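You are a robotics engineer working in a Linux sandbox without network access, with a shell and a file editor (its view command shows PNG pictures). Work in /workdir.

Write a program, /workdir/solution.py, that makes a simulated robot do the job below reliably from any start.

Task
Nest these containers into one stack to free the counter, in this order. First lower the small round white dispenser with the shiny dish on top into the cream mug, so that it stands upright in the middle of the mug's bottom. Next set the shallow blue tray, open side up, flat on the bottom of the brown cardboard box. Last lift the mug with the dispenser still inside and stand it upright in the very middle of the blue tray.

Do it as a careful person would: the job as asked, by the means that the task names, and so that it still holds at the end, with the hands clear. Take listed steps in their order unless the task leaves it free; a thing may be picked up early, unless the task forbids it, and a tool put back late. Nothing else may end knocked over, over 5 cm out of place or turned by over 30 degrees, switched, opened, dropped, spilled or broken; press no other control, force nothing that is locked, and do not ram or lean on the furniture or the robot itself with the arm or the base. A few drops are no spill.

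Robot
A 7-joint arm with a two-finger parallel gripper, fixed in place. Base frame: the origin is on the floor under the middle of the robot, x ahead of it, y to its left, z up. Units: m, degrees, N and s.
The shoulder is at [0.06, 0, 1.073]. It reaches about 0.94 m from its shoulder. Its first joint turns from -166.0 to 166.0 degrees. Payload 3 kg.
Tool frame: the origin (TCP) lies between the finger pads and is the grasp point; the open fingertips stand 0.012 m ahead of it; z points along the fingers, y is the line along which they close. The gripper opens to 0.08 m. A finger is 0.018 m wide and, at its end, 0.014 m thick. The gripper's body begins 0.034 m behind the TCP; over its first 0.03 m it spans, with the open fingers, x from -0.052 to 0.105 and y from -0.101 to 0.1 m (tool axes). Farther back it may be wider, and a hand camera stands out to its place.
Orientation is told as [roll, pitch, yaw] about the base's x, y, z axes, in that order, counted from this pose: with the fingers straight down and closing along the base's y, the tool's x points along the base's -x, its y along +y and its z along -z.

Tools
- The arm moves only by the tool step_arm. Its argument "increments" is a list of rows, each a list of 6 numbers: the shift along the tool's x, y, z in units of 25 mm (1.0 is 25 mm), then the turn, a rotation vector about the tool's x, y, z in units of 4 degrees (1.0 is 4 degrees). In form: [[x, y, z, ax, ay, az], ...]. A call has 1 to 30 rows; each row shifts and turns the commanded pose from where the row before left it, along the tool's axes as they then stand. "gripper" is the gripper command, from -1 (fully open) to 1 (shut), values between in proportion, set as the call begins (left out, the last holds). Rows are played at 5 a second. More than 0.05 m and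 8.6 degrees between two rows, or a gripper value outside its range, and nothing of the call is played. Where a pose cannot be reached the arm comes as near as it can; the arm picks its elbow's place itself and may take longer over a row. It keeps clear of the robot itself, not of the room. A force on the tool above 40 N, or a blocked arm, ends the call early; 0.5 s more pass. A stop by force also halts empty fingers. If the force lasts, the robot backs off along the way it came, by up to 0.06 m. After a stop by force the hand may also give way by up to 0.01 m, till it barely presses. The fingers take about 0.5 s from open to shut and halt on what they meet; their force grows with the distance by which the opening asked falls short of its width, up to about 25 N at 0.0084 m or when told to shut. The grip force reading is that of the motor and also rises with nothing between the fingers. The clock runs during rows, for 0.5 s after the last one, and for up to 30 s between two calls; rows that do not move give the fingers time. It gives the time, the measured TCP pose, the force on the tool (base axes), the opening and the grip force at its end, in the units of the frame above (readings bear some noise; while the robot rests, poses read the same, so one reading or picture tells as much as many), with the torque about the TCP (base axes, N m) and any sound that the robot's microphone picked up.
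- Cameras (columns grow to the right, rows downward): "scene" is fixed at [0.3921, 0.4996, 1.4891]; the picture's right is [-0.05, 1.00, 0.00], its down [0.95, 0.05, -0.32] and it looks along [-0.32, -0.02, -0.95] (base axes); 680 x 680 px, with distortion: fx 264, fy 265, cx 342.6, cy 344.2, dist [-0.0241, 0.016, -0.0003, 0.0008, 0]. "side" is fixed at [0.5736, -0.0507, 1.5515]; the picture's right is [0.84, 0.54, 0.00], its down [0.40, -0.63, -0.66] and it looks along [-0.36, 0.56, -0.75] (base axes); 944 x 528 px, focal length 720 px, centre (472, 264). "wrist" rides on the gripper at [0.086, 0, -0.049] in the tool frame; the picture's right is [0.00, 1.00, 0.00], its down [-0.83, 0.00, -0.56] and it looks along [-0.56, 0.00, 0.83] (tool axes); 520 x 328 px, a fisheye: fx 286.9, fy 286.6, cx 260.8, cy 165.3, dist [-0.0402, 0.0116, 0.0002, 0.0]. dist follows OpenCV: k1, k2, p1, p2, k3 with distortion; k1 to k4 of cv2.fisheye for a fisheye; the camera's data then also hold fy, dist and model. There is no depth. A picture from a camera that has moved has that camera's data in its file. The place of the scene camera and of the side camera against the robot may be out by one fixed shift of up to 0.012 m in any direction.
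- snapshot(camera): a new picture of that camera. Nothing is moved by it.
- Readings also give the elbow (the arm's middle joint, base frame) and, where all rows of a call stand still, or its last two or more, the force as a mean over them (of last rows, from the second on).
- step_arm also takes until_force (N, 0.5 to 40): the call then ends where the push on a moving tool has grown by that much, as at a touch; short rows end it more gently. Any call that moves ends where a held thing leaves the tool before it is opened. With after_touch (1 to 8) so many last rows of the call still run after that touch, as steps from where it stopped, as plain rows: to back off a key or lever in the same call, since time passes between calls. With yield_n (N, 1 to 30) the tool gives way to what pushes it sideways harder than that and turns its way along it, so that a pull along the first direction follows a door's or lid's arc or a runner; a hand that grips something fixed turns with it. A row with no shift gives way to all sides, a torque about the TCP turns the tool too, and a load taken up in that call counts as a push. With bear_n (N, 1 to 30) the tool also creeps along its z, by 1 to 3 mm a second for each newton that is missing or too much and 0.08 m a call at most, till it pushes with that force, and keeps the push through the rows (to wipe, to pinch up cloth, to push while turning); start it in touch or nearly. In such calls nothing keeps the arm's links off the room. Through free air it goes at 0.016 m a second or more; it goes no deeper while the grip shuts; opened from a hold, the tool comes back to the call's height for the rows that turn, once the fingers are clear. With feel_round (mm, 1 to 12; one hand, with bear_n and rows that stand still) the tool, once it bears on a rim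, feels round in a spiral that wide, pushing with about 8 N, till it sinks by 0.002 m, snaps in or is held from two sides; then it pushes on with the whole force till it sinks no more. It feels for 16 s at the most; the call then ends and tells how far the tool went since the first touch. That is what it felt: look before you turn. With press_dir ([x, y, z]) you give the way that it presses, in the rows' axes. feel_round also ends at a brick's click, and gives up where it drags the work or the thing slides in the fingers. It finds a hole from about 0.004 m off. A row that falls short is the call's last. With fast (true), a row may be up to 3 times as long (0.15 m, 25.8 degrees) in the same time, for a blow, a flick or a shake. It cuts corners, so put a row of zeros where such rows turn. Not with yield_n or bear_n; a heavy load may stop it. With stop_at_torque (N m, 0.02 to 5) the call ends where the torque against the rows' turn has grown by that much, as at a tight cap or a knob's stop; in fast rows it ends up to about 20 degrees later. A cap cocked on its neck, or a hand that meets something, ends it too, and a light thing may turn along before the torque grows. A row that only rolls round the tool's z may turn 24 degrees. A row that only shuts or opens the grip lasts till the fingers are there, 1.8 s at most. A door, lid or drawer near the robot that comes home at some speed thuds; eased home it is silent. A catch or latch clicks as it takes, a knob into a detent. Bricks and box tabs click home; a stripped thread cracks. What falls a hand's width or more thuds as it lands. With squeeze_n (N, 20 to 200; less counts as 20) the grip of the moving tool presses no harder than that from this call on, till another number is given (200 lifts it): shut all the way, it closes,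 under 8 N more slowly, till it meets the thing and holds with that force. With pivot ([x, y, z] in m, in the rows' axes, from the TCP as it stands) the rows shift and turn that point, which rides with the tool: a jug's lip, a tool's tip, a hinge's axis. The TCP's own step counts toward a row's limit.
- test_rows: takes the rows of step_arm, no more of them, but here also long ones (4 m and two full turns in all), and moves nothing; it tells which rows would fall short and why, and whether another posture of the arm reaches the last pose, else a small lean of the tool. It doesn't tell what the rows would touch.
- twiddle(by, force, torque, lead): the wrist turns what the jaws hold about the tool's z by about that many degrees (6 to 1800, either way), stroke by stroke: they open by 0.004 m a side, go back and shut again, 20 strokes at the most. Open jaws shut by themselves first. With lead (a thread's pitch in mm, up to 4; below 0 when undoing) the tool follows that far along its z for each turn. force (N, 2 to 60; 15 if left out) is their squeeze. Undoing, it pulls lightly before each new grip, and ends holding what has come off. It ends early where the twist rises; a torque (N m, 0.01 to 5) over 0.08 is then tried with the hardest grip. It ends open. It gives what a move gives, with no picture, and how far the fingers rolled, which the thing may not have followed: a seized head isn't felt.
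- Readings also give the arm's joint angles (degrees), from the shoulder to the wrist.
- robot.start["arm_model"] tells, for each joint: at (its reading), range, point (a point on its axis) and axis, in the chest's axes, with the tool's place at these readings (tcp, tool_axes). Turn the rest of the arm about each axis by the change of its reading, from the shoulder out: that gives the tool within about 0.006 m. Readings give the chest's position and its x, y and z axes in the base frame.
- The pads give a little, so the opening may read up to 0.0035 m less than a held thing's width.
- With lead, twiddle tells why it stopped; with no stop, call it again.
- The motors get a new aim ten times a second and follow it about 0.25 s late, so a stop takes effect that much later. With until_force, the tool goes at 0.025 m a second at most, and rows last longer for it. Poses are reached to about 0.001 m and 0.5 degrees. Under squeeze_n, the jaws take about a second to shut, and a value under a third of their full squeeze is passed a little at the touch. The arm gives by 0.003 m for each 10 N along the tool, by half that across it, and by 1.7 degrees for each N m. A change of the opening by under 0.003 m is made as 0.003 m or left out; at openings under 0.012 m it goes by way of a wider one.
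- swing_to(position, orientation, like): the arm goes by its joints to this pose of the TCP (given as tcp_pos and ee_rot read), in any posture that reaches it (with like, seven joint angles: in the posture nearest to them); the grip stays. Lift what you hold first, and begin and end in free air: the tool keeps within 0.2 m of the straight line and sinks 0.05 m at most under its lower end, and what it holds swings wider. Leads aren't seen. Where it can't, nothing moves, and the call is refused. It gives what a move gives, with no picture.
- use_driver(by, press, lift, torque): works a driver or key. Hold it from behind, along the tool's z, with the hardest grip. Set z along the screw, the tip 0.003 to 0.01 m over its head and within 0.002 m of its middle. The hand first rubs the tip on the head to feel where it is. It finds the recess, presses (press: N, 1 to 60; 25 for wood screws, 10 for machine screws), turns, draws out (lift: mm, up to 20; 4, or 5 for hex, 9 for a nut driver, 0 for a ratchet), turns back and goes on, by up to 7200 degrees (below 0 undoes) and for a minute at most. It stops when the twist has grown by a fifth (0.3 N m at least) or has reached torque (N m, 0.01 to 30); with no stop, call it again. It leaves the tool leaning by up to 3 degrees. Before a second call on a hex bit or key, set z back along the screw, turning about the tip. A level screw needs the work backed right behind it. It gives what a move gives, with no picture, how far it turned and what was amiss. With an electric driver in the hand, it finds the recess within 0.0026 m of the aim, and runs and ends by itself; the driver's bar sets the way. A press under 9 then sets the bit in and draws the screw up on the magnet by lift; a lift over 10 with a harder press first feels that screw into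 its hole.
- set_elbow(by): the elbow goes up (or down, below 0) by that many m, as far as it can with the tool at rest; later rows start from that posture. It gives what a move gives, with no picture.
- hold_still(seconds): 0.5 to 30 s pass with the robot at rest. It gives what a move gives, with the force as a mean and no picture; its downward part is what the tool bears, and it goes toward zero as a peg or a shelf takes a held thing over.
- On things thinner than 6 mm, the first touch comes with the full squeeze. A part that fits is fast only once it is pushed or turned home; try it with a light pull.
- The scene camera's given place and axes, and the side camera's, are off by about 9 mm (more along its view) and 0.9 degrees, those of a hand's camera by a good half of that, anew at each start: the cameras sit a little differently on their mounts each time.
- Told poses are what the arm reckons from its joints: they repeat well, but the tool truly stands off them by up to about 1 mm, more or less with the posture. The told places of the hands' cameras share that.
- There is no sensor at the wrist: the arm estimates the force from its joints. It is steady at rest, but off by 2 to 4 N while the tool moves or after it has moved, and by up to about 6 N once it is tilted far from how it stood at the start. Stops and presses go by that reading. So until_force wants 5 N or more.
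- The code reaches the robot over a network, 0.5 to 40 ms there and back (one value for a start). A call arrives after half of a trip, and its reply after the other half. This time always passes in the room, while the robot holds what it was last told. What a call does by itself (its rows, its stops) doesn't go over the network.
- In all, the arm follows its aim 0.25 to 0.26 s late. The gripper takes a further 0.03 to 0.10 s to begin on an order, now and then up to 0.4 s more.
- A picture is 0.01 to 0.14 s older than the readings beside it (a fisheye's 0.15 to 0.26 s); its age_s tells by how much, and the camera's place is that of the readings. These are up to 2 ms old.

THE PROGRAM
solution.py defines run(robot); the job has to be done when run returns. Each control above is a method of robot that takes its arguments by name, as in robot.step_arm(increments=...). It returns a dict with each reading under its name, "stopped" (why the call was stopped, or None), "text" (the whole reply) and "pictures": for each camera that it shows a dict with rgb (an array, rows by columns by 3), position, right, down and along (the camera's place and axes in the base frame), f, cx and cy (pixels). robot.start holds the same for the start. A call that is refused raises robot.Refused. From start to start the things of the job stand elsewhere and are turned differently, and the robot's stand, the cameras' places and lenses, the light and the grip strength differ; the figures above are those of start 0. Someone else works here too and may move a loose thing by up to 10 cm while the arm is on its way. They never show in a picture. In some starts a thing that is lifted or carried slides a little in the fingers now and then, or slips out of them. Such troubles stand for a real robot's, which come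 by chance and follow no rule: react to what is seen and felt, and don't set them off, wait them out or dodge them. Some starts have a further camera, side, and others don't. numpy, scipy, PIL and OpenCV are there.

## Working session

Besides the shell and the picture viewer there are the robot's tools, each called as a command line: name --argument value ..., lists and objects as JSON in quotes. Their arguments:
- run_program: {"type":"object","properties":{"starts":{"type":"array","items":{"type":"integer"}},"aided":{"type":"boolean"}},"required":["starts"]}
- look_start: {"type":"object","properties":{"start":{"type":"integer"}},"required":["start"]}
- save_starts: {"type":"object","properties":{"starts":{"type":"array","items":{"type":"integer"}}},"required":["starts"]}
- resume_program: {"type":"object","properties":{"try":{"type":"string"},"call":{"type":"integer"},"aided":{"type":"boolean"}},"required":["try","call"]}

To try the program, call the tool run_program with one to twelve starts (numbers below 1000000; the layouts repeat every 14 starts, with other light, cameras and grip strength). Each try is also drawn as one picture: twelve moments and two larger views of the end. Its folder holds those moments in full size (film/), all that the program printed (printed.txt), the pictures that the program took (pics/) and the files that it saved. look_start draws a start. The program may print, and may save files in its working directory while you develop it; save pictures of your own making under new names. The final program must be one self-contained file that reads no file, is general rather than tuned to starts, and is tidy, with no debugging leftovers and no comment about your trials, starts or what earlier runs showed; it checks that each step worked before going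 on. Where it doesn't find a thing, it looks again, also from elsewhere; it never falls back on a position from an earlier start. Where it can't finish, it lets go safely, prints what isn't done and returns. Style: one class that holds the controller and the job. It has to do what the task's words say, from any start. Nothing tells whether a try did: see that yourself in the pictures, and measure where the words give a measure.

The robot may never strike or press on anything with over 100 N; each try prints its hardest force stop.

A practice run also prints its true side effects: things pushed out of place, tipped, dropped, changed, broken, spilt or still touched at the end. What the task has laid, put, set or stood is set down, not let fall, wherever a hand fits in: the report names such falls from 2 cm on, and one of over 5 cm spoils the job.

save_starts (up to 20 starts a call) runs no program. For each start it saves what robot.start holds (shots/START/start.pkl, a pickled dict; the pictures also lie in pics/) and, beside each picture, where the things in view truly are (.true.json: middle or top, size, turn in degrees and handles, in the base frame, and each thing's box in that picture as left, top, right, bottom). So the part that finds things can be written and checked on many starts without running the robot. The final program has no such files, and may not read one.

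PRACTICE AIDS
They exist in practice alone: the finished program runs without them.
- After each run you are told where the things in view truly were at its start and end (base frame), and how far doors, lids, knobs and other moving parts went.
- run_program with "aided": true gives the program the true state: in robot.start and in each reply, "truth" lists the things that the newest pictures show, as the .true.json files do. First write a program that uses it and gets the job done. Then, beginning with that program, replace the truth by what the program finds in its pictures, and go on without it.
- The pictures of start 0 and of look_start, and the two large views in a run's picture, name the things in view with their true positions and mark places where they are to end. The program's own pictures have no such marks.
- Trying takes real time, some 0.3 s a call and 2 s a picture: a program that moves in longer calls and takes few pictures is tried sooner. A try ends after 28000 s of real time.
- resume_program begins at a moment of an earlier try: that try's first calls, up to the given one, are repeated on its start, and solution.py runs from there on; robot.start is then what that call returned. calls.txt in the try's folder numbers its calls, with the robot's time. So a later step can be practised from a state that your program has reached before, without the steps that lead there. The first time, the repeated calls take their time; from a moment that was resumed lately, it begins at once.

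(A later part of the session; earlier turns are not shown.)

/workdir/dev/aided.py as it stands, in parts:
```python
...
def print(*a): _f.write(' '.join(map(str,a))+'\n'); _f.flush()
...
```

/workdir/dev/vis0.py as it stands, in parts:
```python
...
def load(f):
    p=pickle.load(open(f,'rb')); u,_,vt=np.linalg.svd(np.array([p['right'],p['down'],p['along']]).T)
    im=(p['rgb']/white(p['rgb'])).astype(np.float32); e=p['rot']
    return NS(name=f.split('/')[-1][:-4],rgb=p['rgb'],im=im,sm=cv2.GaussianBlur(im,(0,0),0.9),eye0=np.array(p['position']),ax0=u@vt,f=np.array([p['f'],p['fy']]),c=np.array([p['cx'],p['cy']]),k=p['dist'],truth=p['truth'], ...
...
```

```bash
cd /workdir && cat dev/parts/c_see.py; grep -n "GRIP mug" -A60 runs/008_start2/log.txt | cut -c1-190 | head -80
```

```text
    # Seeing

    def read_picture(self, picture, cast=None):
        """A white-balanced picture with its camera, and the hand's state beside it."""
        image = cv2.GaussianBlur(picture['rgb'].astype(np.float32) + 1, (0, 0), 0.9)
        bright = image[image[..., 1] >= np.median(image[..., 1])]
        if cast is None:
            cast = np.median(bright / bright[:, 1:2], axis=0)
        image /= cast * np.median(bright[:, 1])
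        axes = Rotation.from_matrix(np.transpose([picture[k] for k in ('right', 'down', 'along')])).as_matrix()
        eye = np.array(picture['position'])
        tcp, tool = self.tool_pose()
        return Record(image=image, cast=cast, chroma=chroma_of(image), fisheye=picture.get('model') == 'fisheye',
                      dist=picture.get('dist', (0, 0)), centre=np.array([picture['cx'], picture['cy']]),
                      focal=np.array([picture['f'], picture.get('fy', picture['f'])]),
                      told_eye=eye, told_axes=axes, eye=eye, axes=axes,
                      tcp=tcp, tool=tool, opening=self.reading['width'])

    def remount(self, view):
        """Correct a wrist view for the way that the camera truly sits on its mount."""
        view.eye = view.told_eye + view.told_axes @ self.mount[:3]
        view.axes = view.told_axes @ turned(self.mount[3:])
        return view

    def shoot(self):
        """A picture from the wrist, once the arm has settled."""
        self.rest()
        view = self.remount(self.read_picture(self.robot.snapshot(camera='wrist')['pictures']['wrist'], self.cast))
        if self.held:
            self.keep(self.in_hand())
        return view

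    def visible(self, view, points, owner):
        """Which points lie in the picture, hidden neither by the fingers nor by a thing."""
        hidden = screened(fingers(view.opening), (view.eye - view.tcp) @ view.tool,
                          (points - view.tcp) @ view.tool, 0.002)
        for thing in {**self.things, owner.kind: owner}.values():
            hidden |= screened(thing.model.blocks, (view.eye - thing.foot) @ thing.axes,
                               (points - thing.foot) @ thing.axes, -0.002 if thing is owner else 0.001)
        return framed(view, project(view, points)) & ~hidden

    def trace(self, view, thing, reach):
        """The edges near the visible part of a thing's outline, or None if too little of it shows."""
        parts, whole = [], 0
        for body, edge in thing.model.outlines:
            points, directions = silhouette(view, body @ thing.axes.T + thing.foot)
            shown = self.visible(view, points, thing)
            whole += len(points)
            if shown.any():
                parts.append(vars(find_edges(view, points[shown], directions[shown], edge, reach)))
        if sum(len(part['points']) for part in parts) < 15:
            return None
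        edges = Record(**{key: np.concatenate([part[key] for part in parts]) for key in parts[0]})
        edges.share = len(edges.points) / whole
        return edges

    def fit(self, view, guess, spread):
        """The pose near a guess that fits a picture best.

        Its share tells how much of the outline shows, its match how much of that lies on edges,
        and its tint how much of it has the thing's colour inside.
        """
        thing = posed(guess.kind, guess.foot, guess.axes)
        spread = spread * [1, 1, 1, 1, 1, guess.kind not in ROUND]
        reach = int(np.clip(1.5 * spread[0] * view.focal[0] / np.linalg.norm(view.eye - thing.foot), 8, 30))
        edges = self.trace(view, thing, reach)
        if edges is None:
            return thing
        top = thing.model.height * UP
        lever = leverage(edges, thing.foot + thing.axes @ top)
        change, rng = np.zeros(6), np.random.default_rng(0)
        for scale, blur in ((1.0, reach / 6), (0.3, max(1.0, reach / 12))):
            trials = change + np.vstack([np.zeros(6), rng.uniform(-scale, scale, (1000, 6))]) * spread
            misses = (edges.offsets - (trials @ lever.T)[..., None]) / blur
            change = trials[np.log(0.15 + (edges.weights * np.exp(-0.5 * misses ** 2)).sum(2)).sum(1).argmax()]
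        stiffness = 10 / (spread + 1e-9) ** 2
        for blur in (3, 2, 1.5, 1.2, 1.2, 1.2):
            thing.axes = turned(change[3:]) @ guess.axes
            thing.foot = guess.foot + change[:3] + (guess.axes - thing.axes) @ top
            edges = self.trace(view, thing, 7)
            if edges is None:
                return thing
            offsets, sure = matched(edges, blur)
            lever = leverage(edges, thing.foot + thing.axes @ top)
            change = change + np.linalg.solve(lever.T @ (sure[:, None] * lever) + np.diag(stiffness),
                                              lever.T @ (sure * offsets) - stiffness * change)
        thing.match, thing.share, thing.score = (sure > 0.5).mean(), edges.share, sure.mean()
        inside = sample(view.chroma, (edges.pixels - 3 * edges.outward)[None])[0]
        thing.tint, thing.chroma = coloured(thing.kind, inside).mean(), np.median(inside, axis=0)
        return thing

    def guesses(self, view, kind):
        """Likely poses of an upright thing: by its round top edge, or by its coloured footprint."""
        shape, height = MODELS[kind], view.eye[2] - self.counter
        cell = max(0.0015, height / 200)
        ticks = np.arange(-1.6 * height, 1.6 * height, cell)
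        grid = np.dstack([*np.meshgrid(view.eye[0] + ticks, view.eye[1] + ticks),
                          np.full((len(ticks),) * 2, self.counter)])
        top = project(view, grid + shape.height * UP)
        size = int(np.hypot(*shape.half) / cell) + 8
        x, y = np.meshgrid(*[np.arange(-size, size + 1) * cell] * 2)
        mask = coloured(kind, view.chroma)
        if kind in ROUND:
            flat = cv2.GaussianBlur(sample(view.image, top), (0, 0), 0.8) @ np.transpose(EDGE_CHANNELS['any'])
            dy, dx = np.gradient(flat, axis=(0, 1))
            field = ((dx + 1j * dy) ** 2).sum(2) / ((dx ** 2 + dy ** 2).sum(2) + 0.015 ** 2) * framed(view, top)
            rim, inner = (np.exp(-0.5 * ((np.hypot(x, y) - shape.half[0] + gap) / cell) ** 2) for gap in (0, 0.004))
            kernel = rim / rim.sum() * np.exp(2j * np.arctan2(y, x))
            roundness = cv2.filter2D(field.real, -1, kernel.real) + cv2.filter2D(field.imag, -1, kernel.imag)
            scores = [roundness * (0.3 + cv2.filter2D(sample(mask, top), -1, inner / inner.sum()))]
        else:
            footprint = (np.minimum(sample(mask, top), sample(mask, project(view, grid))) - 0.3) * framed(view, top)
            scores = []
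            for yaw in range(0, 180, 10):
                outside = (abs(np.dstack([x, y]) @ turned(yaw * UP)[:2, :2]) - shape.half).max(2)
                inside, border = outside < 0, (outside > 0) & (outside < 0.015)
                scores.append(cv2.filter2D(footprint, -1, inside / inside.sum() - border / border.sum()))
        scores = np.dstack(scores)
        best = scores.max(2) * (np.linalg.norm((grid - self.shoulder)[..., :2], axis=2) < 1.05)
        found = []
        while len(found) < 4 and best.max() > 0.2:
            peak = np.unravel_index(best.argmax(), best.shape)
            found.append(posed(kind, grid[peak], turned(10 * scores[peak].argmax() * UP)))
            best[np.linalg.norm(grid - grid[peak], axis=2) < 0.02] = 0
        return found

    def find_handle(self, view, mug):
        """Turn the mug's frame to where its colour shows beside it. False if that is unclear."""
        bare = posed('mug', mug.foot, mug.axes)
        bare.model = Record(blocks=np.array(ring(0, 0.043, 0, 0.097)))
        yaws = np.arange(0, 360, 5)
        points = HANDLE @ turned(-yaws[:, None] * UP) @ mug.axes.T + mug.foot
        shown = self.visible(view, points.reshape(-1, 3), bare).reshape(len(yaws), -1)
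        unlike = np.linalg.norm(sample(view.chroma, project(view, points)) - mug.chroma, axis=2)
        score = (np.exp(-(unlike / 0.08) ** 2) * shown).sum(1) / (shown.sum(1) + 1)
        score = sum(np.roll(score, k) for k in (-1, 0, 1)) / 3 - (np.roll(score, 4) + np.roll(score, -4)) / 2
        best = score.argmax()
        clear = score[best] > max(0.25, 1.7 * np.roll(score, -best)[6:-5].max())
        if clear:
            mug.axes = mug.axes @ turned(yaws[best] * UP)
        return clear

    @staticmethod
    def trace_pads(view):
        """The edges near the outlines of the two finger pads."""
        starts, ends = np.moveaxis(PAD_EDGES + [0, view.opening / 2, 0], 1, 0)
        points = np.linspace(starts, ends, 6).reshape(-1, 3)
        directions = np.tile(ends - starts, (6, 1))
        return find_edges(view, view.tcp + np.vstack([points, points * [1, -1, 1]]) @ view.tool.T,
                          np.vstack([directions, directions * [-1, 1, -1]]) @ view.tool.T, 'dark', 7)

    def calibrate_roughly(self, views):
        """Find the wrist camera's shift on its mount from where the finger pads show."""
        shifts = np.array(list(product(np.linspace(-3.4, 3.4, 31), repeat=3))) * MOUNT_SPREAD[:3]
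        contrast = 0
        for view in views:
            pads = self.trace_pads(view)
            pixels = project(view, pads.points - (shifts @ view.axes.T)[:, None])
            outer, inner = (sample(view.image[..., 1], pixels + side * pads.outward) for side in (2.5, -2.5))
            contrast = contrast + ((outer - inner) / (outer + inner)).clip(-0.3, 0.3).sum(1)
        self.mount[:3] = shifts[contrast.argmax()]

    def calibrate(self, sightings):
        """Find the camera's mount and the counter's height that make all views of things and pads agree."""
        views = list({id(view): view for view, _ in sightings}.values())
        self.cast = np.median([view.cast for view in views], axis=0)
        spread = np.array([*MOUNT_SPREAD, 0.003, *[0.05, 0.05, 50] * len(MODELS)])
        for blur, apart in ((3, 0.02), (2, 0.008), (1.5, 0.005), (1.5, 0.004)):
            normal, right = np.diag(10 / spread ** 2), np.zeros(len(spread))
            right[:7] = -np.diag(normal)[:7] * [*self.mount, self.counter - NOMINAL_COUNTER]
            fits = [(view, self.fit(self.remount(view), self.seated(thing), STANDING)) for view, thing in sightings]
            sightings = [(view, thing) for view, thing in fits if thing.match > thing.model.enough]
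            latest = {thing.kind: thing for _, thing in sightings}
            for view, thing in sightings + [(view, None) for view in views]:
                if thing and span(thing.foot - latest[thing.kind].foot) > apart:
                    continue
                edges = self.trace(view, thing, 7) if thing else self.trace_pads(view)
                offsets, sure = matched(edges, blur)
                lever = np.zeros((len(offsets), len(spread)))
                lever[:, :6] = -leverage(edges, view.eye) @ np.kron(np.eye(2), view.axes)
                if thing:
                    own, last = leverage(edges, thing.foot), latest[thing.kind]
                    column = 7 + 3 * list(MODELS).index(thing.kind)
                    lever[:, [column, column + 1, 6, column + 2]] = own[:, [0, 1, 2, 5]]
                    turn = wrap(2 * (bearing(thing.axes[:, 0]) - bearing(last.axes[:, 0]))) / 2
                    offsets = offsets + own @ [*(thing.foot - last.foot), 0, 0, turn * (thing.kind not in ROUND)]
                normal += lever.T @ (sure[:, None] * lever)
                right += lever.T @ (sure * offsets)
            change = np.linalg.solve(normal, right)
            self.mount, self.counter = self.mount + change[:6], self.counter + change[6]

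72:GRIP mug [ 0.019  -0.0329  0.095 ] 390 0 [ 0.3892  0.217   0.8405 35.      0.      0.    ]
73-#24 t130 [388.7 216.4 899.8  35.3  -0.1  -0.1] w 0.0199
74-   follow mug [367.6 247.9 750.5] yaw 5.0 tilt 0.0 m0.86 s1.00 c0.93
75-#25 t133 [388.7 216.5 869.5  35.3  -0.1  -0.1] w 0.0199
76-   follow mug [367.9 248.  750.5] yaw 5.0 tilt 0.0 m0.83 s0.87 c0.89
77-#26 t136 [389.3 217.1 840.9  35.3  -0.1  -0.1] w 0.0199
78-   follow mug [368.1 248.3 750.5] yaw 5.0 tilt 0.0 m0.89 s0.74 c0.89
79-#27 t139 [389.5 217.4 865.5  35.3   0.   -0.4] w 0.0053
80-   hold True mug [370.1 245.6 775.1] yaw 5.3 tilt 1.4 m0.94 s0.68 c0.84 [-0.5 34.9 90.1] bite 17.5
81-PICK mug True
82-#28 t147 [586.9 531.8 920.2  32.4   0.2   0.9] w 0.0053
83-   hold True mug [568.  562.1 831.3] yaw 2.4 tilt 0.2 m0.94 s0.67 c0.81 [-0.6 34.3 89.4] bite 18.2
84-   follow tray [568.5 563.1 753.2] yaw 2.5 tilt 0.0 m1.00 s0.64 c1.00
85-#29 t152 [587.4 532.7 870.   32.4   0.2   0.9] w 0.0053
86-   hold True mug [568.5 563.1 780.9] yaw 2.4 tilt 0.3 m0.95 s0.67 c0.72 [-0.7 34.4 89.7] bite 18.0
87-   follow tray [568.6 561.4 753.2] yaw 2.4 tilt 0.0 m1.00 s0.65 c0.95
88-   lowered 0.8377 0.8492 [0.5899, 0.531, 0.853] [-0.6, -3.2, 9.0] foot [0.5694 0.5618 0.7644]
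89-#30 t163 [589.8 531.1 852.   32.7   0.8   1.6] w 0.0053
90-   hold True mug [567.5 562.1 763.9] yaw 2.7 tilt 1.7 m0.95 s0.64 c0.62 [ 0.8 35.7 89.1] bite 18.2
91-#31 t165 [588.3 531.2 857.2  32.6   1.    1. ] w 0.005
92-   hold True mug [567.3 560.8 768.3] yaw 2.6 tilt 1.1 m0.96 s0.64 c0.62 [ 0.2 34.7 89.6] bite 18.1
93-   follow tray [567.9 561.5 753.2] yaw 2.6 tilt 0.0 m0.83 s0.65 c0.70
94-   lowered 0.8434 0.8519 [0.5879, 0.5309, 0.8523] [1.3, -2.1, 3.8] foot [0.5679 0.5619 0.7636]
95-#32 t175 [587.9 530.9 852.2  32.7  -0.1   1.4] w 0.005
96-   hold True mug [568.  561.9 763.7] yaw 2.7 tilt 0.5 m0.95 s0.63 c0.63 [ 0.2 34.7 89.4] bite 18.2
97-#33 t178 [587.8 531.5 860.8  32.6  -0.1   1. ] w 0.0053
98-   hold True mug [568.  561.7 771.4] yaw 2.6 tilt 0.1 m0.95 s0.67 c0.63 [ 0.6 34.5 90. ] bite 17.7
99-   follow tray [568.2 567.8 753.2] yaw 2.0 tilt 0.0 m0.83 s0.55 c1.00
100-#34 t180 [587.2 537.  869.4  32.1  -0.2   1.2] w 0.0053
101-   hold True mug [568.  567.6 780.6] yaw 2.1 tilt 0.1 m0.94 s0.67 c0.60 [ 0.3 34.3 89.6] bite 18.2
102-   follow tray [568.5 571.3 753.2] yaw 2.2 tilt 0.0 m0.81 s0.64 c0.99
103-#35 t182 [587.6 540.5 870.3  32.1  -0.2   1.2] w 0.0053
104-   hold True mug [568.5 571.  781.1] yaw 2.1 tilt 0.1 m0.95 s0.67 c0.61 [ 0.3 34.1 90. ] bite 17.8
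105-   follow tray [569.  574.8 753.2] yaw 2.1 tilt 0.0 m0.79 s0.65 c1.00
106-SET False
107-#36 t186 [608.1 469.6 935.9  48.7   0.3  -0.2] w 0.0053
108-   follow box [567.2 560.6 750.5] yaw 0.1 tilt 0.0 m0.82 s0.69 c0.76
109-   follow FAIL tray [558.8 580.6 753.2] yaw 4.9 tilt 0.0 m0.23 s0.34 c0.63
110-   search tray tray [558.8 519.9 753.2] yaw 109.2 tilt 0.0 m0.93 s0.46 c1.00
111-SET False
112-#37 t190 [593.4 412.8 936.9  46.6   0.6  -0.4] w 0.0053
113-   follow box [566.7 561.3 750.5] yaw 0.2 tilt 0.0 m0.87 s0.37 c0.87
114-   follow FAIL tray [558.3 520.5 753.2] yaw 109.2 tilt 0.0 m0.00 s0.00 c0.00
115-   search tray tray [564.7 453.7 750.5] yaw 16.2 tilt 0.0 m0.94 s0.53 c1.00
116-SET False
117-#38 t193 [590.8 344.3 935.3  42.2   0.4  -0.2] w 0.0053
118-   follow FAIL tray [564.5 455.  750.5] yaw 11.8 tilt 0.0 m0.50 s0.23 c0.95
119-   search tray tray [547.8 399.6 750.5] yaw 102.5 tilt 0.0 m0.91 s0.58 c1.00
120-   lowered 0.8385 0.8395 [0.3912, 0.2167, 0.8433] [0.1, -4.7, 8.3] foot [0.3709 0.2451 0.7536]
121-#39 t217 [549.6 402.3 943.3  39.4  20.2  -0.1] w 0.0796
122-   follow FAIL tray [542.4 412.6 750.5] yaw 90.6 tilt 0.0 m0.26 s1.00 c0.00
123-   search tray None
124-#40 t221 [ 546.3  379.4 1040.1   84.4   20.4    0.1] w 0.0796
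125-   follow FAIL tray [543.5 412.4 750.5] yaw 91.6 tilt 0.0 m0.24 s1.00 c0.00
126-   search tray None
127-#41 t225 [549.7 402.9 943.4  39.3  20.5  -0.4] w 0.0796
128-   follow FAIL tray [542.4 412.7 750.5] yaw 90.6 tilt 0.0 m0.23 s1.00 c0.00
129-   search tray None
130-#42 t228 [ 526.1  404.  1040.5   -5.7   20.    -0.5] w 0.0796
131-   follow FAIL tray [539.  413.1 750.5] yaw 100.7 tilt 0.0 m0.11 s1.00 c0.00
132-   search tray None
```

```bash
cd /workdir && cat runs/008_start2/calls.txt | tail -75 | cut -c1-200; ls runs/008_start2; python3 dev/sumlog.py 008
```

```text
158 173.4 s step_arm
159 174.1 s step_arm
160 175.1 s hold_still
161 175.1 s snapshot
162 176.6 s step_arm
163 177.6 s hold_still
164 177.6 s snapshot
165 179.0 s step_arm
166 180.0 s hold_still
167 180.0 s snapshot
168 181.1 s step_arm
169 182.1 s hold_still
170 182.1 s snapshot
171 183.7 s step_arm
172 185.4 s step_arm
173 186.4 s hold_still
174 186.4 s snapshot
175 188.8 s step_arm
176 189.8 s hold_still
177 189.8 s snapshot
178 192.0 s step_arm
179 193.0 s hold_still
180 193.0 s snapshot
181 197.7 s step_arm
182 199.0 s step_arm
183 199.7 s step_arm
184 200.4 s step_arm
185 201.1 s step_arm
186 201.8 s step_arm
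187 202.5 s step_arm
188 203.2 s step_arm
189 203.9 s step_arm
190 204.6 s step_arm
191 205.3 s step_arm
192 206.0 s step_arm
193 206.7 s step_arm
194 207.4 s step_arm
195 208.1 s step_arm
196 210.2 s step_arm
197 211.5 s step_arm
198 212.4 s step_arm
199 213.5 s step_arm
200 215.8 s step_arm
201 216.8 s hold_still
202 216.8 s snapshot
203 219.9 s step_arm
204 220.9 s hold_still
205 220.9 s snapshot
206 223.6 s step_arm
207 224.6 s hold_still
208 224.6 s snapshot
209 227.5 s step_arm
210 228.5 s hold_still
211 228.5 s snapshot
212 232.9 s step_arm
213 233.9 s hold_still
214 233.9 s snapshot
215 237.0 s step_arm
216 238.0 s hold_still
217 238.0 s snapshot
218 240.7 s step_arm
219 241.7 s hold_still
220 241.7 s snapshot
221 245.4 s step_arm
222 246.4 s hold_still
223 246.4 s snapshot
224 248.7 s step_arm
225 249.8 s hold_still
226 249.8 s snapshot
227 253.2 s step_arm
228 254.2 s hold_still
229 254.2 s snapshot
230 260.1 s step_arm
231 261.1 s hold_still
232 261.2 s snapshot
calls.txt
film
film.png
log.txt
pics
printed.txt
solution.py
v01.pkl
v02.pkl
v03.pkl
v04.pkl
v05.pkl
v06.pkl
v07.pkl
v08.pkl
v09.pkl
v10.pkl
v11.pkl
v12.pkl
v13.pkl
v14.pkl
v15.pkl
v16.pkl
v17.pkl
v18.pkl
v19.pkl
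v20.pkl
v21.pkl
v22.pkl
v23.pkl
v24.pkl
v25.pkl
v26.pkl
v27.pkl
v28.pkl
v29.pkl
v30.pkl
v31.pkl
v32.pkl
v33.pkl
v34.pkl
v35.pkl
v36.pkl
v37.pkl
v38.pkl
v39.pkl
v40.pkl
v41.pkl
v42.pkl
v43.pkl
v44.pkl
v45.pkl
v46.pkl
v47.pkl
v48.pkl
v49.pkl
2 |D b6 z34 ok[-1.2 0.2 6.5] |T b4 z2 ok[0.8 2.4 2.7] |M b18 z14 z14 set! #36fft set! #37fft set! #38fft z4 #39fft #39not #40fft #40not #41fft #41not #42fft #42not #43fft #43not #44not #45not #46not #47not #48not #49not
6 |D #8ffd pick! #10ffd |D b6 z35 ok[-1.3 -0.7 6.5] |T b8 b6 z4 ok[ 0.9 -0.3 2.7] |M b18 z7 ok[0.3 0.3 2. ]
7 |D b7 z35 ok[-0.1 -1. 6.5] |T b8 z6 ok[ 1.4 -0.4 2.7] |M b17 z13 ok[2.4 0.2 2. ]
9 |D b6 z33 ok[-0.2 -0.6 6.5] |T #15fft pick! #17fft |T b7 z5 ok[1.2 0.1 2.7] |M b17 #31SHORT z6 ok[0.1 0.7 2. ]
10 |D b7 z35 ok[ 0.5 -1.2 6.5] |T b6 z5 ok[1.3 1.4 2.7] |M b17 z6 ok[-0.5 0.2 2. ]
11 |D #10SLIP pick! |D #14ffd pick! #16ffd |D b6 z35 ok[ 1.6 -1.1 6.5] |T b6 z3 ok[2.7 1.3 2.7] |M pick! #39ffm |M b18 #45SHORT z7 ok[0.1 0.5 2. ]
12 |D b6 z34 ok[ 2.5 -3.4 6.5] |T b9 z6 ok[1.1 1.3 2.7] |M b18 z4 ok[-0.7 0.2 2. ]
13 |D b5 z31 ok[-0.8 -0.7 6.5] |T b8 z4 ok[-0.8 -1.5 2.7] |M b17 z10 ok[0.5 0.8 2. ]
15 |D b6 z35 ok[-0.5 -0.3 6.5] |T b6 z3 ok[0.9 0.4 2.7] |M b19 z13 z10 ok[-0.6 0.3 2. ]
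17 |D b6 z33 ok[ 0.1 -0.1 6.5] |T b6 z3 ok[0. 1.3 2.7] |M b19 #26SLIP set! #28ffm |M b18 #34SHORT z5 ok[1. 0.2 2. ]
18 |D #8ffd pick! #10ffd |D b6 z34 ok[ 0. -0.9 6.5] |T b7 b2 z2 ok[-0.5 2. 2.7] |M b18 #32SHORT z6 ok[-0.2 0.4 2. ]
19 |D b6 z34 ok[ 0. -0.7 6.5] |T pick! |T b8 z6 ok[1.6 1.7 2.7] |M b12 b8 z5 ok[1.2 0.2 2. ]
```

```bash
cd /workdir && cat shots/2/pics/*scene*.true.json | head -80 | tr -d ' \n' | cut -c1-1500; echo; for s in 2 6 7 9 10 11 12 13 15 17 18 19; do echo "== $s"; grep -A400 "GRIP mug" runs/008_start$s/log.txt | grep -B3 -E "lowered" | grep -v "^#" | cut -c1-150 | head -8; done
```

```text
{"time_s":0.0,"things":[{"name":"alcoholdispenser","centre":[0.373,0.465,0.784],"size":[0.056,0.056,0.069],"yaw":-70.0,"tilt":0,"foot_top_z":[0.75,0.819],"box":[339,439,361,465]},{"name":"mug","centre":[0.386,0.25,0.797],"size":[0.116,0.078,0.095],"yaw":5.0,"tilt":0,"foot_top_z":[0.75,0.845],"handles":[[0.439,0.254,0.805]],"box":[415,420,456,470]},{"name":"partstray","centre":[0.455,0.746,0.759],"size":[0.11,0.08,0.018],"yaw":-93.0,"tilt":0,"foot_top_z":[0.75,0.768],"box":[227,410,272,441]},{"name":"boxforrepairedphones","top":[0.568,0.56,0.752],"size":[0.19,0.16],"yaw":0.0},{"name":"notebook","centre":[0.638,0.37,0.756],"size":[0.155,0.21,0.013],"yaw":85.0,"tilt":0,"foot_top_z":[0.75,0.763],"box":[351,339,401,399]}]}

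== 2
   hold True mug [568.5 563.1 780.9] yaw 2.4 tilt 0.3 m0.95 s0.67 c0.72 [-0.7 34.4 89.7] bite 18.0
   follow tray [568.6 561.4 753.2] yaw 2.4 tilt 0.0 m1.00 s0.65 c0.95
   lowered 0.8377 0.8492 [0.5899, 0.531, 0.853] [-0.6, -3.2, 9.0] foot [0.5694 0.5618 0.7644]
--
   hold True mug [567.3 560.8 768.3] yaw 2.6 tilt 1.1 m0.96 s0.64 c0.62 [ 0.2 34.7 89.6] bite 18.1
   follow tray [567.9 561.5 753.2] yaw 2.6 tilt 0.0 m0.83 s0.65 c0.70
   lowered 0.8434 0.8519 [0.5879, 0.5309, 0.8523] [1.3, -2.1, 3.8] foot [0.5679 0.5619 0.7636]
--
== 6
   hold True mug [571.4 500.  781.7] yaw -179.6 tilt 0.3 m0.91 s0.65 c0.69 [ 0.4 34.1 91. ] bite 17.0
   follow tray [571.  499.1 753.2] yaw 0.3 tilt 0.0 m1.00 s0.52 c1.00
   lowered 0.8409 0.8419 [0.5987, 0.4739, 0.8462] [-3.0, -4.0, 7.5] foot [0.5712 0.4994 0.7566]
== 7
   hold True mug [521.5 528.4 781.2] yaw 0.9 tilt 0.1 m0.96 s0.76 c0.77 [  0.4 -34.5  90.5] bite 17.3
   follow tray [521.7 528.  752.6] yaw 0.9 tilt 0.0 m1.00 s0.63 c1.00
   lowered 0.8403 0.8478 [0.4904, 0.5464, 0.8525] [-2.3, 2.0, 5.9] foot [0.5229 0.5275 0.7633]
== 9
   hold True mug [572.6 457.3 779.4] yaw 179.9 tilt 0.4 m0.95 s0.65 c0.71 [ 0.1 34.3 91.7] bite 16.2
   follow tray [572.  454.8 752.6] yaw -179.9 tilt 0.0 m0.97 s0.53 c1.00
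   MOVE FAILED [ 0.5976  0.4288  0.8417 45.0004  0.3371  1.4206] [ 0.5988  0.4297  0.8468 45.      0.1     1.6   ] None [-1.9, -1.1, 21.2] [35.0, 40.7
   lowered 0.8397 0.8468 [0.5988, 0.4297, 0.8468] [-1.9, -1.1, 21.2] foot [0.5726 0.4556 0.7561]
== 10
   hold True mug [551.1 510.8 780. ] yaw -179.5 tilt 0.2 m0.93 s0.61 c0.74 [-0.3 34.2 91.9] bite 16.1
   follow tray [549.5 510.8 752.7] yaw -179.6 tilt 0.0 m1.00 s0.27 c1.00
   lowered 0.8399 0.8429 [0.5502, 0.4736, 0.8463] [-2.3, -2.6, 5.3] foot [0.5495 0.5105 0.7555]
== 11
   hold True mug [794.1 -13.3 781.7] yaw -41.7 tilt 0.2 m0.95 s0.69 c0.70 [-0.6 34.5 91. ] bite 16.9
   follow tray [793.2 -14.4 753.3] yaw -41.7 tilt 0.0 m0.92 s0.64 c1.00
   MOVE FAILED [  0.7859  -0.0496   0.8423 -11.6859   0.7156   1.2861] [  0.7869  -0.05     0.8473 -11.7      0.4      1.4   ] None [-5.3, -3.8, 22.9]
   lowered 0.8403 0.8473 [0.7869, -0.05, 0.8473] [-5.3, -3.8, 22.9] foot [ 0.7943 -0.0141  0.7572]
== 12
   hold True mug [656.2 561.6 779.4] yaw -0.1 tilt 0.7 m0.87 s0.70 c0.87 [ -1.  -34.5  90.3] bite 17.4
   follow tray [656.4 561.1 752.1] yaw 179.6 tilt 0.0 m1.00 s0.57 c0.76
   lowered 0.8399 0.8399 [0.6254, 0.5438, 0.843] [-1.9, -1.1, 4.7] foot [0.6571 0.5627 0.7536]
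== 13
   hold True mug [735.3 -16.8 779.6] yaw 134.5 tilt 0.3 m0.92 s0.55 c0.68 [-0.1 35.  89.9] bite 17.8
   follow tray [735.  -16.  752.1] yaw -45.6 tilt 0.0 m1.00 s0.27 c1.00
   lowered 0.8389 0.8449 [0.711, -0.0426, 0.8486] [-2.6, 0.3, 11.0] foot [ 0.7365 -0.0155  0.7596]
== 15
   hold True mug [572.2 475.8 780.8] yaw 0.3 tilt 0.1 m0.91 s0.74 c0.70 [-0.4 34.6 89.7] bite 18.0
   follow tray [571. 476. 753.] yaw 0.6 tilt 0.0 m1.00 s0.63 c1.00
   lowered 0.8404 0.8484 [0.5813, 0.4409, 0.8519] [0.6, -0.3, 6.1] foot [0.5709 0.476  0.763 ]
--
   hold True mug [570.6 476.5 770.3] yaw 0.9 tilt 0.2 m0.90 s0.75 c0.62 [-0.2 35.1 89.7] bite 18.0
   follow tray [572.1 478.1 753. ] yaw 0.4 tilt 0.0 m0.83 s0.57 c1.00
   lowered 0.8399 0.8449 [0.5821, 0.4428, 0.8482] [1.5, -1.5, 2.7] foot [0.572  0.4788 0.7595]
== 17
   hold True mug [611.3 511.9 779.7] yaw 179.7 tilt 0.3 m0.96 s0.58 c0.71 [ 0.5 34.1 89.7] bite 18.1
   follow tray [610.2 511.4 752.4] yaw -0.1 tilt 0.0 m1.00 s0.43 c0.72
   MOVE FAILED [ 0.6108  0.4751  0.8397 -0.0774  0.4062  1.1078] [0.612  0.4761 0.8441 0.3    0.3    1.5   ] None [-4.8, -1.6, 21.6] [49.3, 48.0, -11.
   lowered 0.8397 0.8441 [0.612, 0.4761, 0.8441] [-4.8, -1.6, 21.6] foot [0.6109 0.5126 0.7553]
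== 18
   hold True mug [603.6 511.8 780.9] yaw -0.3 tilt 0.3 m0.94 s0.76 c0.74 [ 0.3 34.2 89.5] bite 18.3
   follow tray [603.3 511.5 752.9] yaw 179.8 tilt 0.0 m1.00 s0.64 c1.00
   MOVE FAILED [ 0.614   0.4777  0.8392 14.7239  0.1744  1.4847] [ 0.6154  0.4781  0.8443 14.6    -0.2     1.6   ] None [0.8, -2.9, 21.8] [59.3, 51.4,
   lowered 0.8387 0.8443 [0.6154, 0.4781, 0.8443] [0.8, -2.9, 21.8] foot [0.6062 0.5136 0.7557]
== 19
   hold True mug [534.1 512.3 780.9] yaw 1.8 tilt 0.3 m0.99 s0.76 c0.74 [  0.8 -33.3 100.9] bite 7.6
   follow tray [534.7 512.3 753.6] yaw 2.2 tilt 0.0 m1.00 s0.57 c0.80
   lowered 0.8533 0.8533 [0.534, 0.5498, 0.8547] [-0.6, 1.8, 5.1] foot [0.5352 0.512  0.7554]
```

```bash
cd /workdir && sed -n 128,162p runs/008_start2/calls.txt | tr '\n' ';'; python3 - <<'E'
import pickle,cv2,numpy as np
ims=[]
for n in (29,30,32,33):
    d=pickle.load(open('runs/008_start2/v%02d.pkl'%n,'rb')); im=d['rgb'][30:328,110:420]
    ims.append(cv2.resize(im,None,fx=1.6,fy=1.6,interpolation=cv2.INTER_CUBIC))
cv2.imwrite('viz/m.png',np.vstack([np.hstack(ims[:2]),np.hstack(ims[2:])])[...,::-1])
E
```

```text
128 151.6 s hold_still;129 151.6 s snapshot;130 152.8 s step_arm;131 153.5 s step_arm;132 154.2 s step_arm;133 154.9 s step_arm;134 155.6 s step_arm;135 156.3 s step_arm;136 157.0 s step_arm;137 157.7 s step_arm;138 158.4 s step_arm;139 159.2 s step_arm;140 159.8 s step_arm;141 160.9 s hold_still;142 161.6 s step_arm;143 162.6 s hold_still;144 162.6 s snapshot;145 163.9 s step_arm;146 165.0 s hold_still;147 165.0 s snapshot;148 166.3 s step_arm;149 167.1 s step_arm;150 167.8 s step_arm;151 168.5 s step_arm;152 169.2 s step_arm;153 169.9 s step_arm;154 170.6 s step_arm;155 171.3 s step_arm;156 172.0 s step_arm;157 172.7 s step_arm;158 173.4 s step_arm;159 174.1 s step_arm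;160 175.1 s hold_still;161 175.1 s snapshot;162 176.6 s step_arm;
```

View /workdir/viz/m.png

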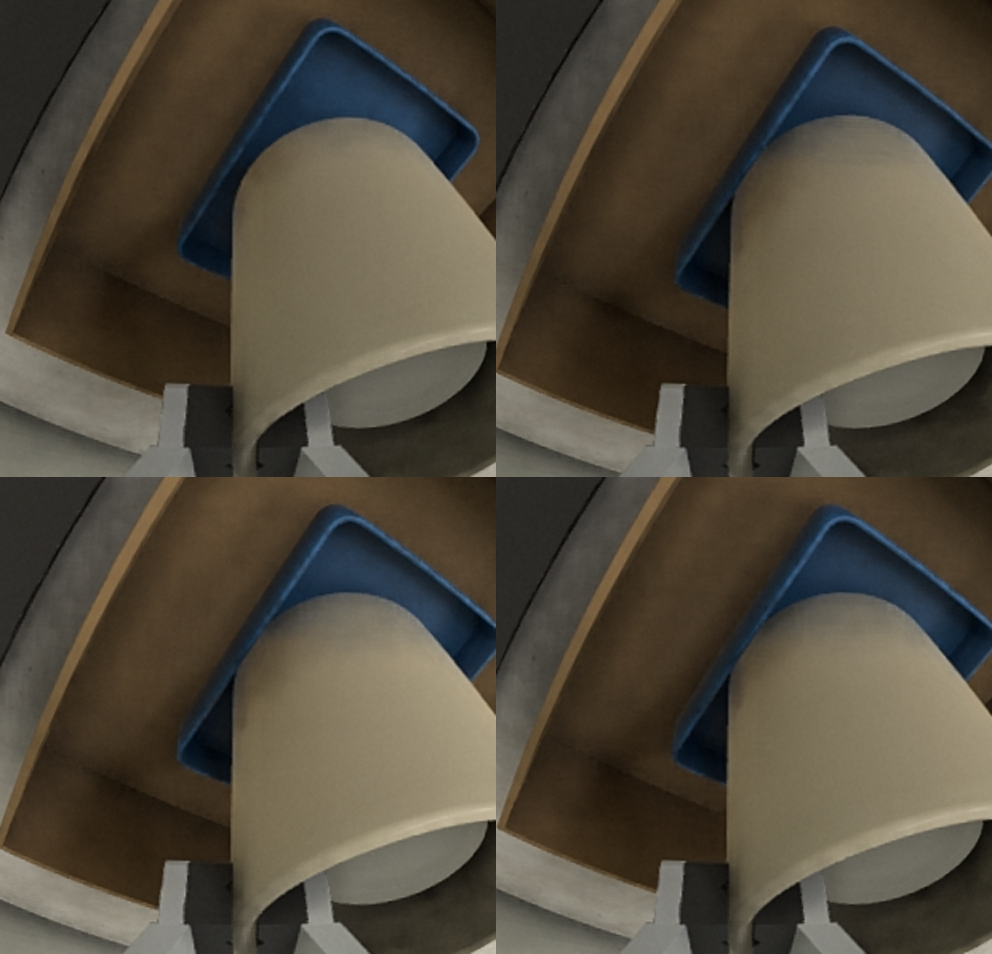

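```bash
cd /workdir && cat > solution.py <<'E'
import numpy as np
def run(robot):
    def show(r):
        t={x['name'][:5]:x for x in r.get('truth',[]) if x['name'][:3] in('mug','par')}
        print(r['tcp_pos'],r['ee_rot'],r['contact_force'],r['torque'],[(k,v['centre'],v['tilt'],v['foot_top_z'][0]) for k,v in t.items()])
    show(robot.start)
    for i in range(12):
        r=robot.step_arm(increments=[[0,0,0.08,0,0,0]])
        r=robot.hold_still(seconds=0.5); r['truth']=robot.snapshot(camera='wrist').get('truth',[]); show(r)
        if r['contact_force'][2]>22: break
    r=robot.step_arm(increments=[[0]*6],gripper=1-0.014/0.04)
    r=robot.step_arm(increments=[[0,0,-0.3,0,0,0]]*4); r['truth']=robot.snapshot(camera='wrist').get('truth',[]); show(r)
E
```

```text
(no output)
```

resume_program --try "008_start2" --call 135 --aided true

```text
start 2: the program ran to its end; ended at 181 s after 39 calls; force stops 0; side effects: none; picture: runs/009_start2/film.png
truly, at the start (base frame, m): alcohol dispenser middle [0.373, 0.465, 0.784], turned -70.0 degrees; mug middle [0.386, 0.25, 0.797], turned 5.0 degrees; parts tray middle [0.455, 0.746, 0.759], turned -93.0 degrees; box for repaired phones top [0.568, 0.56, 0.752], turned 0.0 degrees; notebook middle [0.638, 0.37, 0.756], turned 85.0 degrees
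truly, at the end (base frame, m): alcohol dispenser middle [0.566, 0.563, 0.796], turned -83.0 degrees; mug middle [0.585, 0.564, 0.802], turned 2.0 degrees; parts tray middle [0.568, 0.563, 0.762], turned -178.0 degrees; box for repaired phones top [0.568, 0.561, 0.752], turned 0.0 degrees; box for repaired phones middle [0.568, 0.561, 0.78], turned 0.0 degrees; notebook middle [0.638, 0.37, 0.756], turned 85.0 degrees; pliers middle [0.627, 0.722, 0.758], turned -15.0 degrees; insulating tape middle [0.508, 0.86, 0.759], turned 0.0 degrees; cotton bud pot middle [0.78, 0.87, 0.797], turned 0.0 degrees; marker pen middle [0.548, 0.95, 0.759], turned 0.0 degrees
truly, parts that move: orange cupboard door turns from 0 (shut) to 100 (open) degrees: 0 at the start, 0 to 0 on the way, 0 at the end
[0.5877, 0.531, 0.8599] [1.4, 0.4, 32.4] [1.6, 1.1, -4.5] [-0.23, 0.14, -0.11] [('mug', [0.586, 0.562, 0.817], 0, 0.769), ('parts', [0.569, 0.562, 0.762], 0, 0.753)]
[0.5876, 0.5305, 0.858] [1.4, 0.4, 32.4] [-0.2, 0.1, -3.4] [-0.19, 0.04, -0.02] [('mug', [0.587, 0.562, 0.815], 0, 0.767), ('parts', [0.569, 0.562, 0.762], 0, 0.753)]
[0.588, 0.5303, 0.8565] [1.4, 0.4, 32.4] [0.2, -0.3, -4.3] [-0.21, 0.04, -0.07] [('mug', [0.587, 0.562, 0.813], 0, 0.765), ('parts', [0.569, 0.562, 0.762], 0, 0.753)]
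[0.5878, 0.5304, 0.8546] [1.4, 0.4, 32.4] [1.5, -1.2, -4.0] [-0.06, 0.1, 0.02] [('mug', [0.587, 0.562, 0.811], 0, 0.763), ('parts', [0.569, 0.562, 0.762], 0, 0.753)]
[0.5875, 0.5303, 0.8544] [1.3, 0.2, 32.4] [3.5, -1.5, 2.4] [0.0, -0.02, 0.07] [('mug', [0.586, 0.562, 0.811], 0, 0.763), ('parts', [0.569, 0.562, 0.762], 0, 0.753)]
[0.588, 0.5302, 0.8536] [1.7, 0.3, 32.4] [2.3, -2.7, 5.2] [0.11, 0.11, 0.02] [('mug', [0.586, 0.562, 0.81], 1, 0.762), ('parts', [0.568, 0.562, 0.762], 0, 0.753)]
[0.5878, 0.5304, 0.8524] [1.7, 0.3, 32.4] [2.4, -3.8, 6.5] [0.09, 0.16, 0.05] [('mug', [0.586, 0.562, 0.809], 1, 0.761), ('parts', [0.568, 0.562, 0.762], 0, 0.753)]
[0.5879, 0.5308, 0.8512] [1.7, 0.3, 32.4] [1.1, -3.2, 4.9] [0.09, 0.02, -0.1] [('mug', [0.586, 0.563, 0.808], 1, 0.76), ('parts', [0.568, 0.562, 0.762], 0, 0.753)]
[0.5876, 0.5307, 0.8497] [1.8, 0.2, 32.4] [3.0, -2.7, 5.2] [0.28, 0.12, -0.18] [('mug', [0.586, 0.563, 0.807], 1, 0.758), ('parts', [0.568, 0.563, 0.762], 0, 0.753)]
[0.5875, 0.5308, 0.8477] [1.9, 0.3, 32.4] [1.2, -3.0, 6.2] [0.13, 0.22, -0.12] [('mug', [0.586, 0.563, 0.805], 1, 0.756), ('parts', [0.568, 0.563, 0.762], 0, 0.753)]
[0.5875, 0.5312, 0.8454] [1.9, 0.2, 32.4] [1.0, -2.6, 7.3] [0.23, -0.09, 0.0] [('mug', [0.586, 0.563, 0.803], 1, 0.754), ('parts', [0.568, 0.563, 0.762], 0, 0.753)]
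[0.5873, 0.5319, 0.8456] [1.8, 0.1, 32.5] [-0.6, -4.8, 12.4] [0.23, -0.06, 0.01] [('mug', [0.586, 0.564, 0.802], 1, 0.754), ('parts', [0.568, 0.563, 0.762], 0, 0.753)]
[0.5875, 0.532, 0.8455] [1.8, -0.1, 32.5] [-1.5, -3.7, 13.0] [0.21, -0.16, 0.01] [('mug', [0.586, 0.564, 0.802], 1, 0.754), ('parts', [0.568, 0.564, 0.762], 0, 0.753)]
[0.5878, 0.5304, 0.8662] [1.3, 0.6, 32.5] [0.2, -1.5, 0.2] [0.25, 0.02, -0.06] [('mug', [0.585, 0.564, 0.802], 0, 0.755), ('parts', [0.568, 0.563, 0.762], 0, 0.753)]
```

```bash
cd /workdir && cat > solution.py <<'E'
import numpy as np
def run(robot):
    def tr():
        t={x['name'][:3]:x for x in robot.snapshot(camera='wrist').get('truth',[]) if x['name'][:3] in('mug','par')}
        return t['mug']['yaw'],t['par']['yaw'],t['par']['foot_top_z'][0]
    robot.step_arm(increments=[[0,0,-0.4,0,0,0]])
    cur=0
    for a in (6,9,12,15,18,21,-3,-6,-9,3,1.5,0):
        n=int(abs(a-cur)/4)+1
        robot.step_arm(increments=[[0,0,0,0,0,(a-cur)/4/n]]*n,pivot=[-0.0007,0.0344,0.0]); cur=a
        robot.step_arm(increments=[[0,0,0.2,0,0,0]]*2)
        fs=[];d=0
        for i in range(7):
            r=robot.step_arm(increments=[[0,0,0.08,0,0,0]]); d+=1
            fs.append(r['contact_force'][2])
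            if fs[-1]>0.5: break
        robot.step_arm(increments=[[0,0,-(0.4+0.08*d)/4,0,0,0]]*4)
        t=tr(); print(a,fs,r['tcp_pos'][2],t)
        if t[2]>0.756: break
E
```

```text
(no output)
```

resume_program --try "008_start2" --call 135 --aided true

```text
start 2: the program ran to its end; ended at 190 s after 47 calls; force stops 0; side effects: mug is still touched; picture: runs/010_start2/film.png
truly, at the start (base frame, m): alcohol dispenser middle [0.373, 0.465, 0.784], turned -70.0 degrees; mug middle [0.386, 0.25, 0.797], turned 5.0 degrees; parts tray middle [0.455, 0.746, 0.759], turned -93.0 degrees; box for repaired phones top [0.568, 0.56, 0.752], turned 0.0 degrees; notebook middle [0.638, 0.37, 0.756], turned 85.0 degrees
truly, at the end (base frame, m): alcohol dispenser middle [0.568, 0.562, 0.821], turned -101.0 degrees; mug middle [0.586, 0.557, 0.827], turned -16.0 degrees; parts tray middle [0.569, 0.561, 0.784], turned -178.0 degrees; box for repaired phones middle [0.568, 0.56, 0.78], turned 0.0 degrees; notebook middle [0.638, 0.37, 0.756], turned 85.0 degrees; pliers middle [0.627, 0.722, 0.758], turned -15.0 degrees; insulating tape middle [0.508, 0.86, 0.759], turned 0.0 degrees; cotton bud pot middle [0.78, 0.87, 0.797], turned 0.0 degrees; marker pen middle [0.548, 0.95, 0.759], turned 0.0 degrees
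6 [-4.1, -5.2, -2.9, 1.5] 0.8545 (-4.0, -178.0, 0.753)
9 [-3.6, -5.3, -3.0, -1.1, 2.3] 0.8535 (-7.0, -178.0, 0.753)
12 [-4.8, -3.1, -4.1, 0.5, 2.9] 0.8543 (-10.0, -178.0, 0.753)
15 [-4.4, -4.2, -2.7, 0.4, 2.5] 0.8543 (-13.0, -178.0, 0.753)
18 [-5.3, -3.7, -4.2, -4.3, -3.3, -3.8, -0.7] 0.8481 (-16.0, -178.0, 0.775)
```

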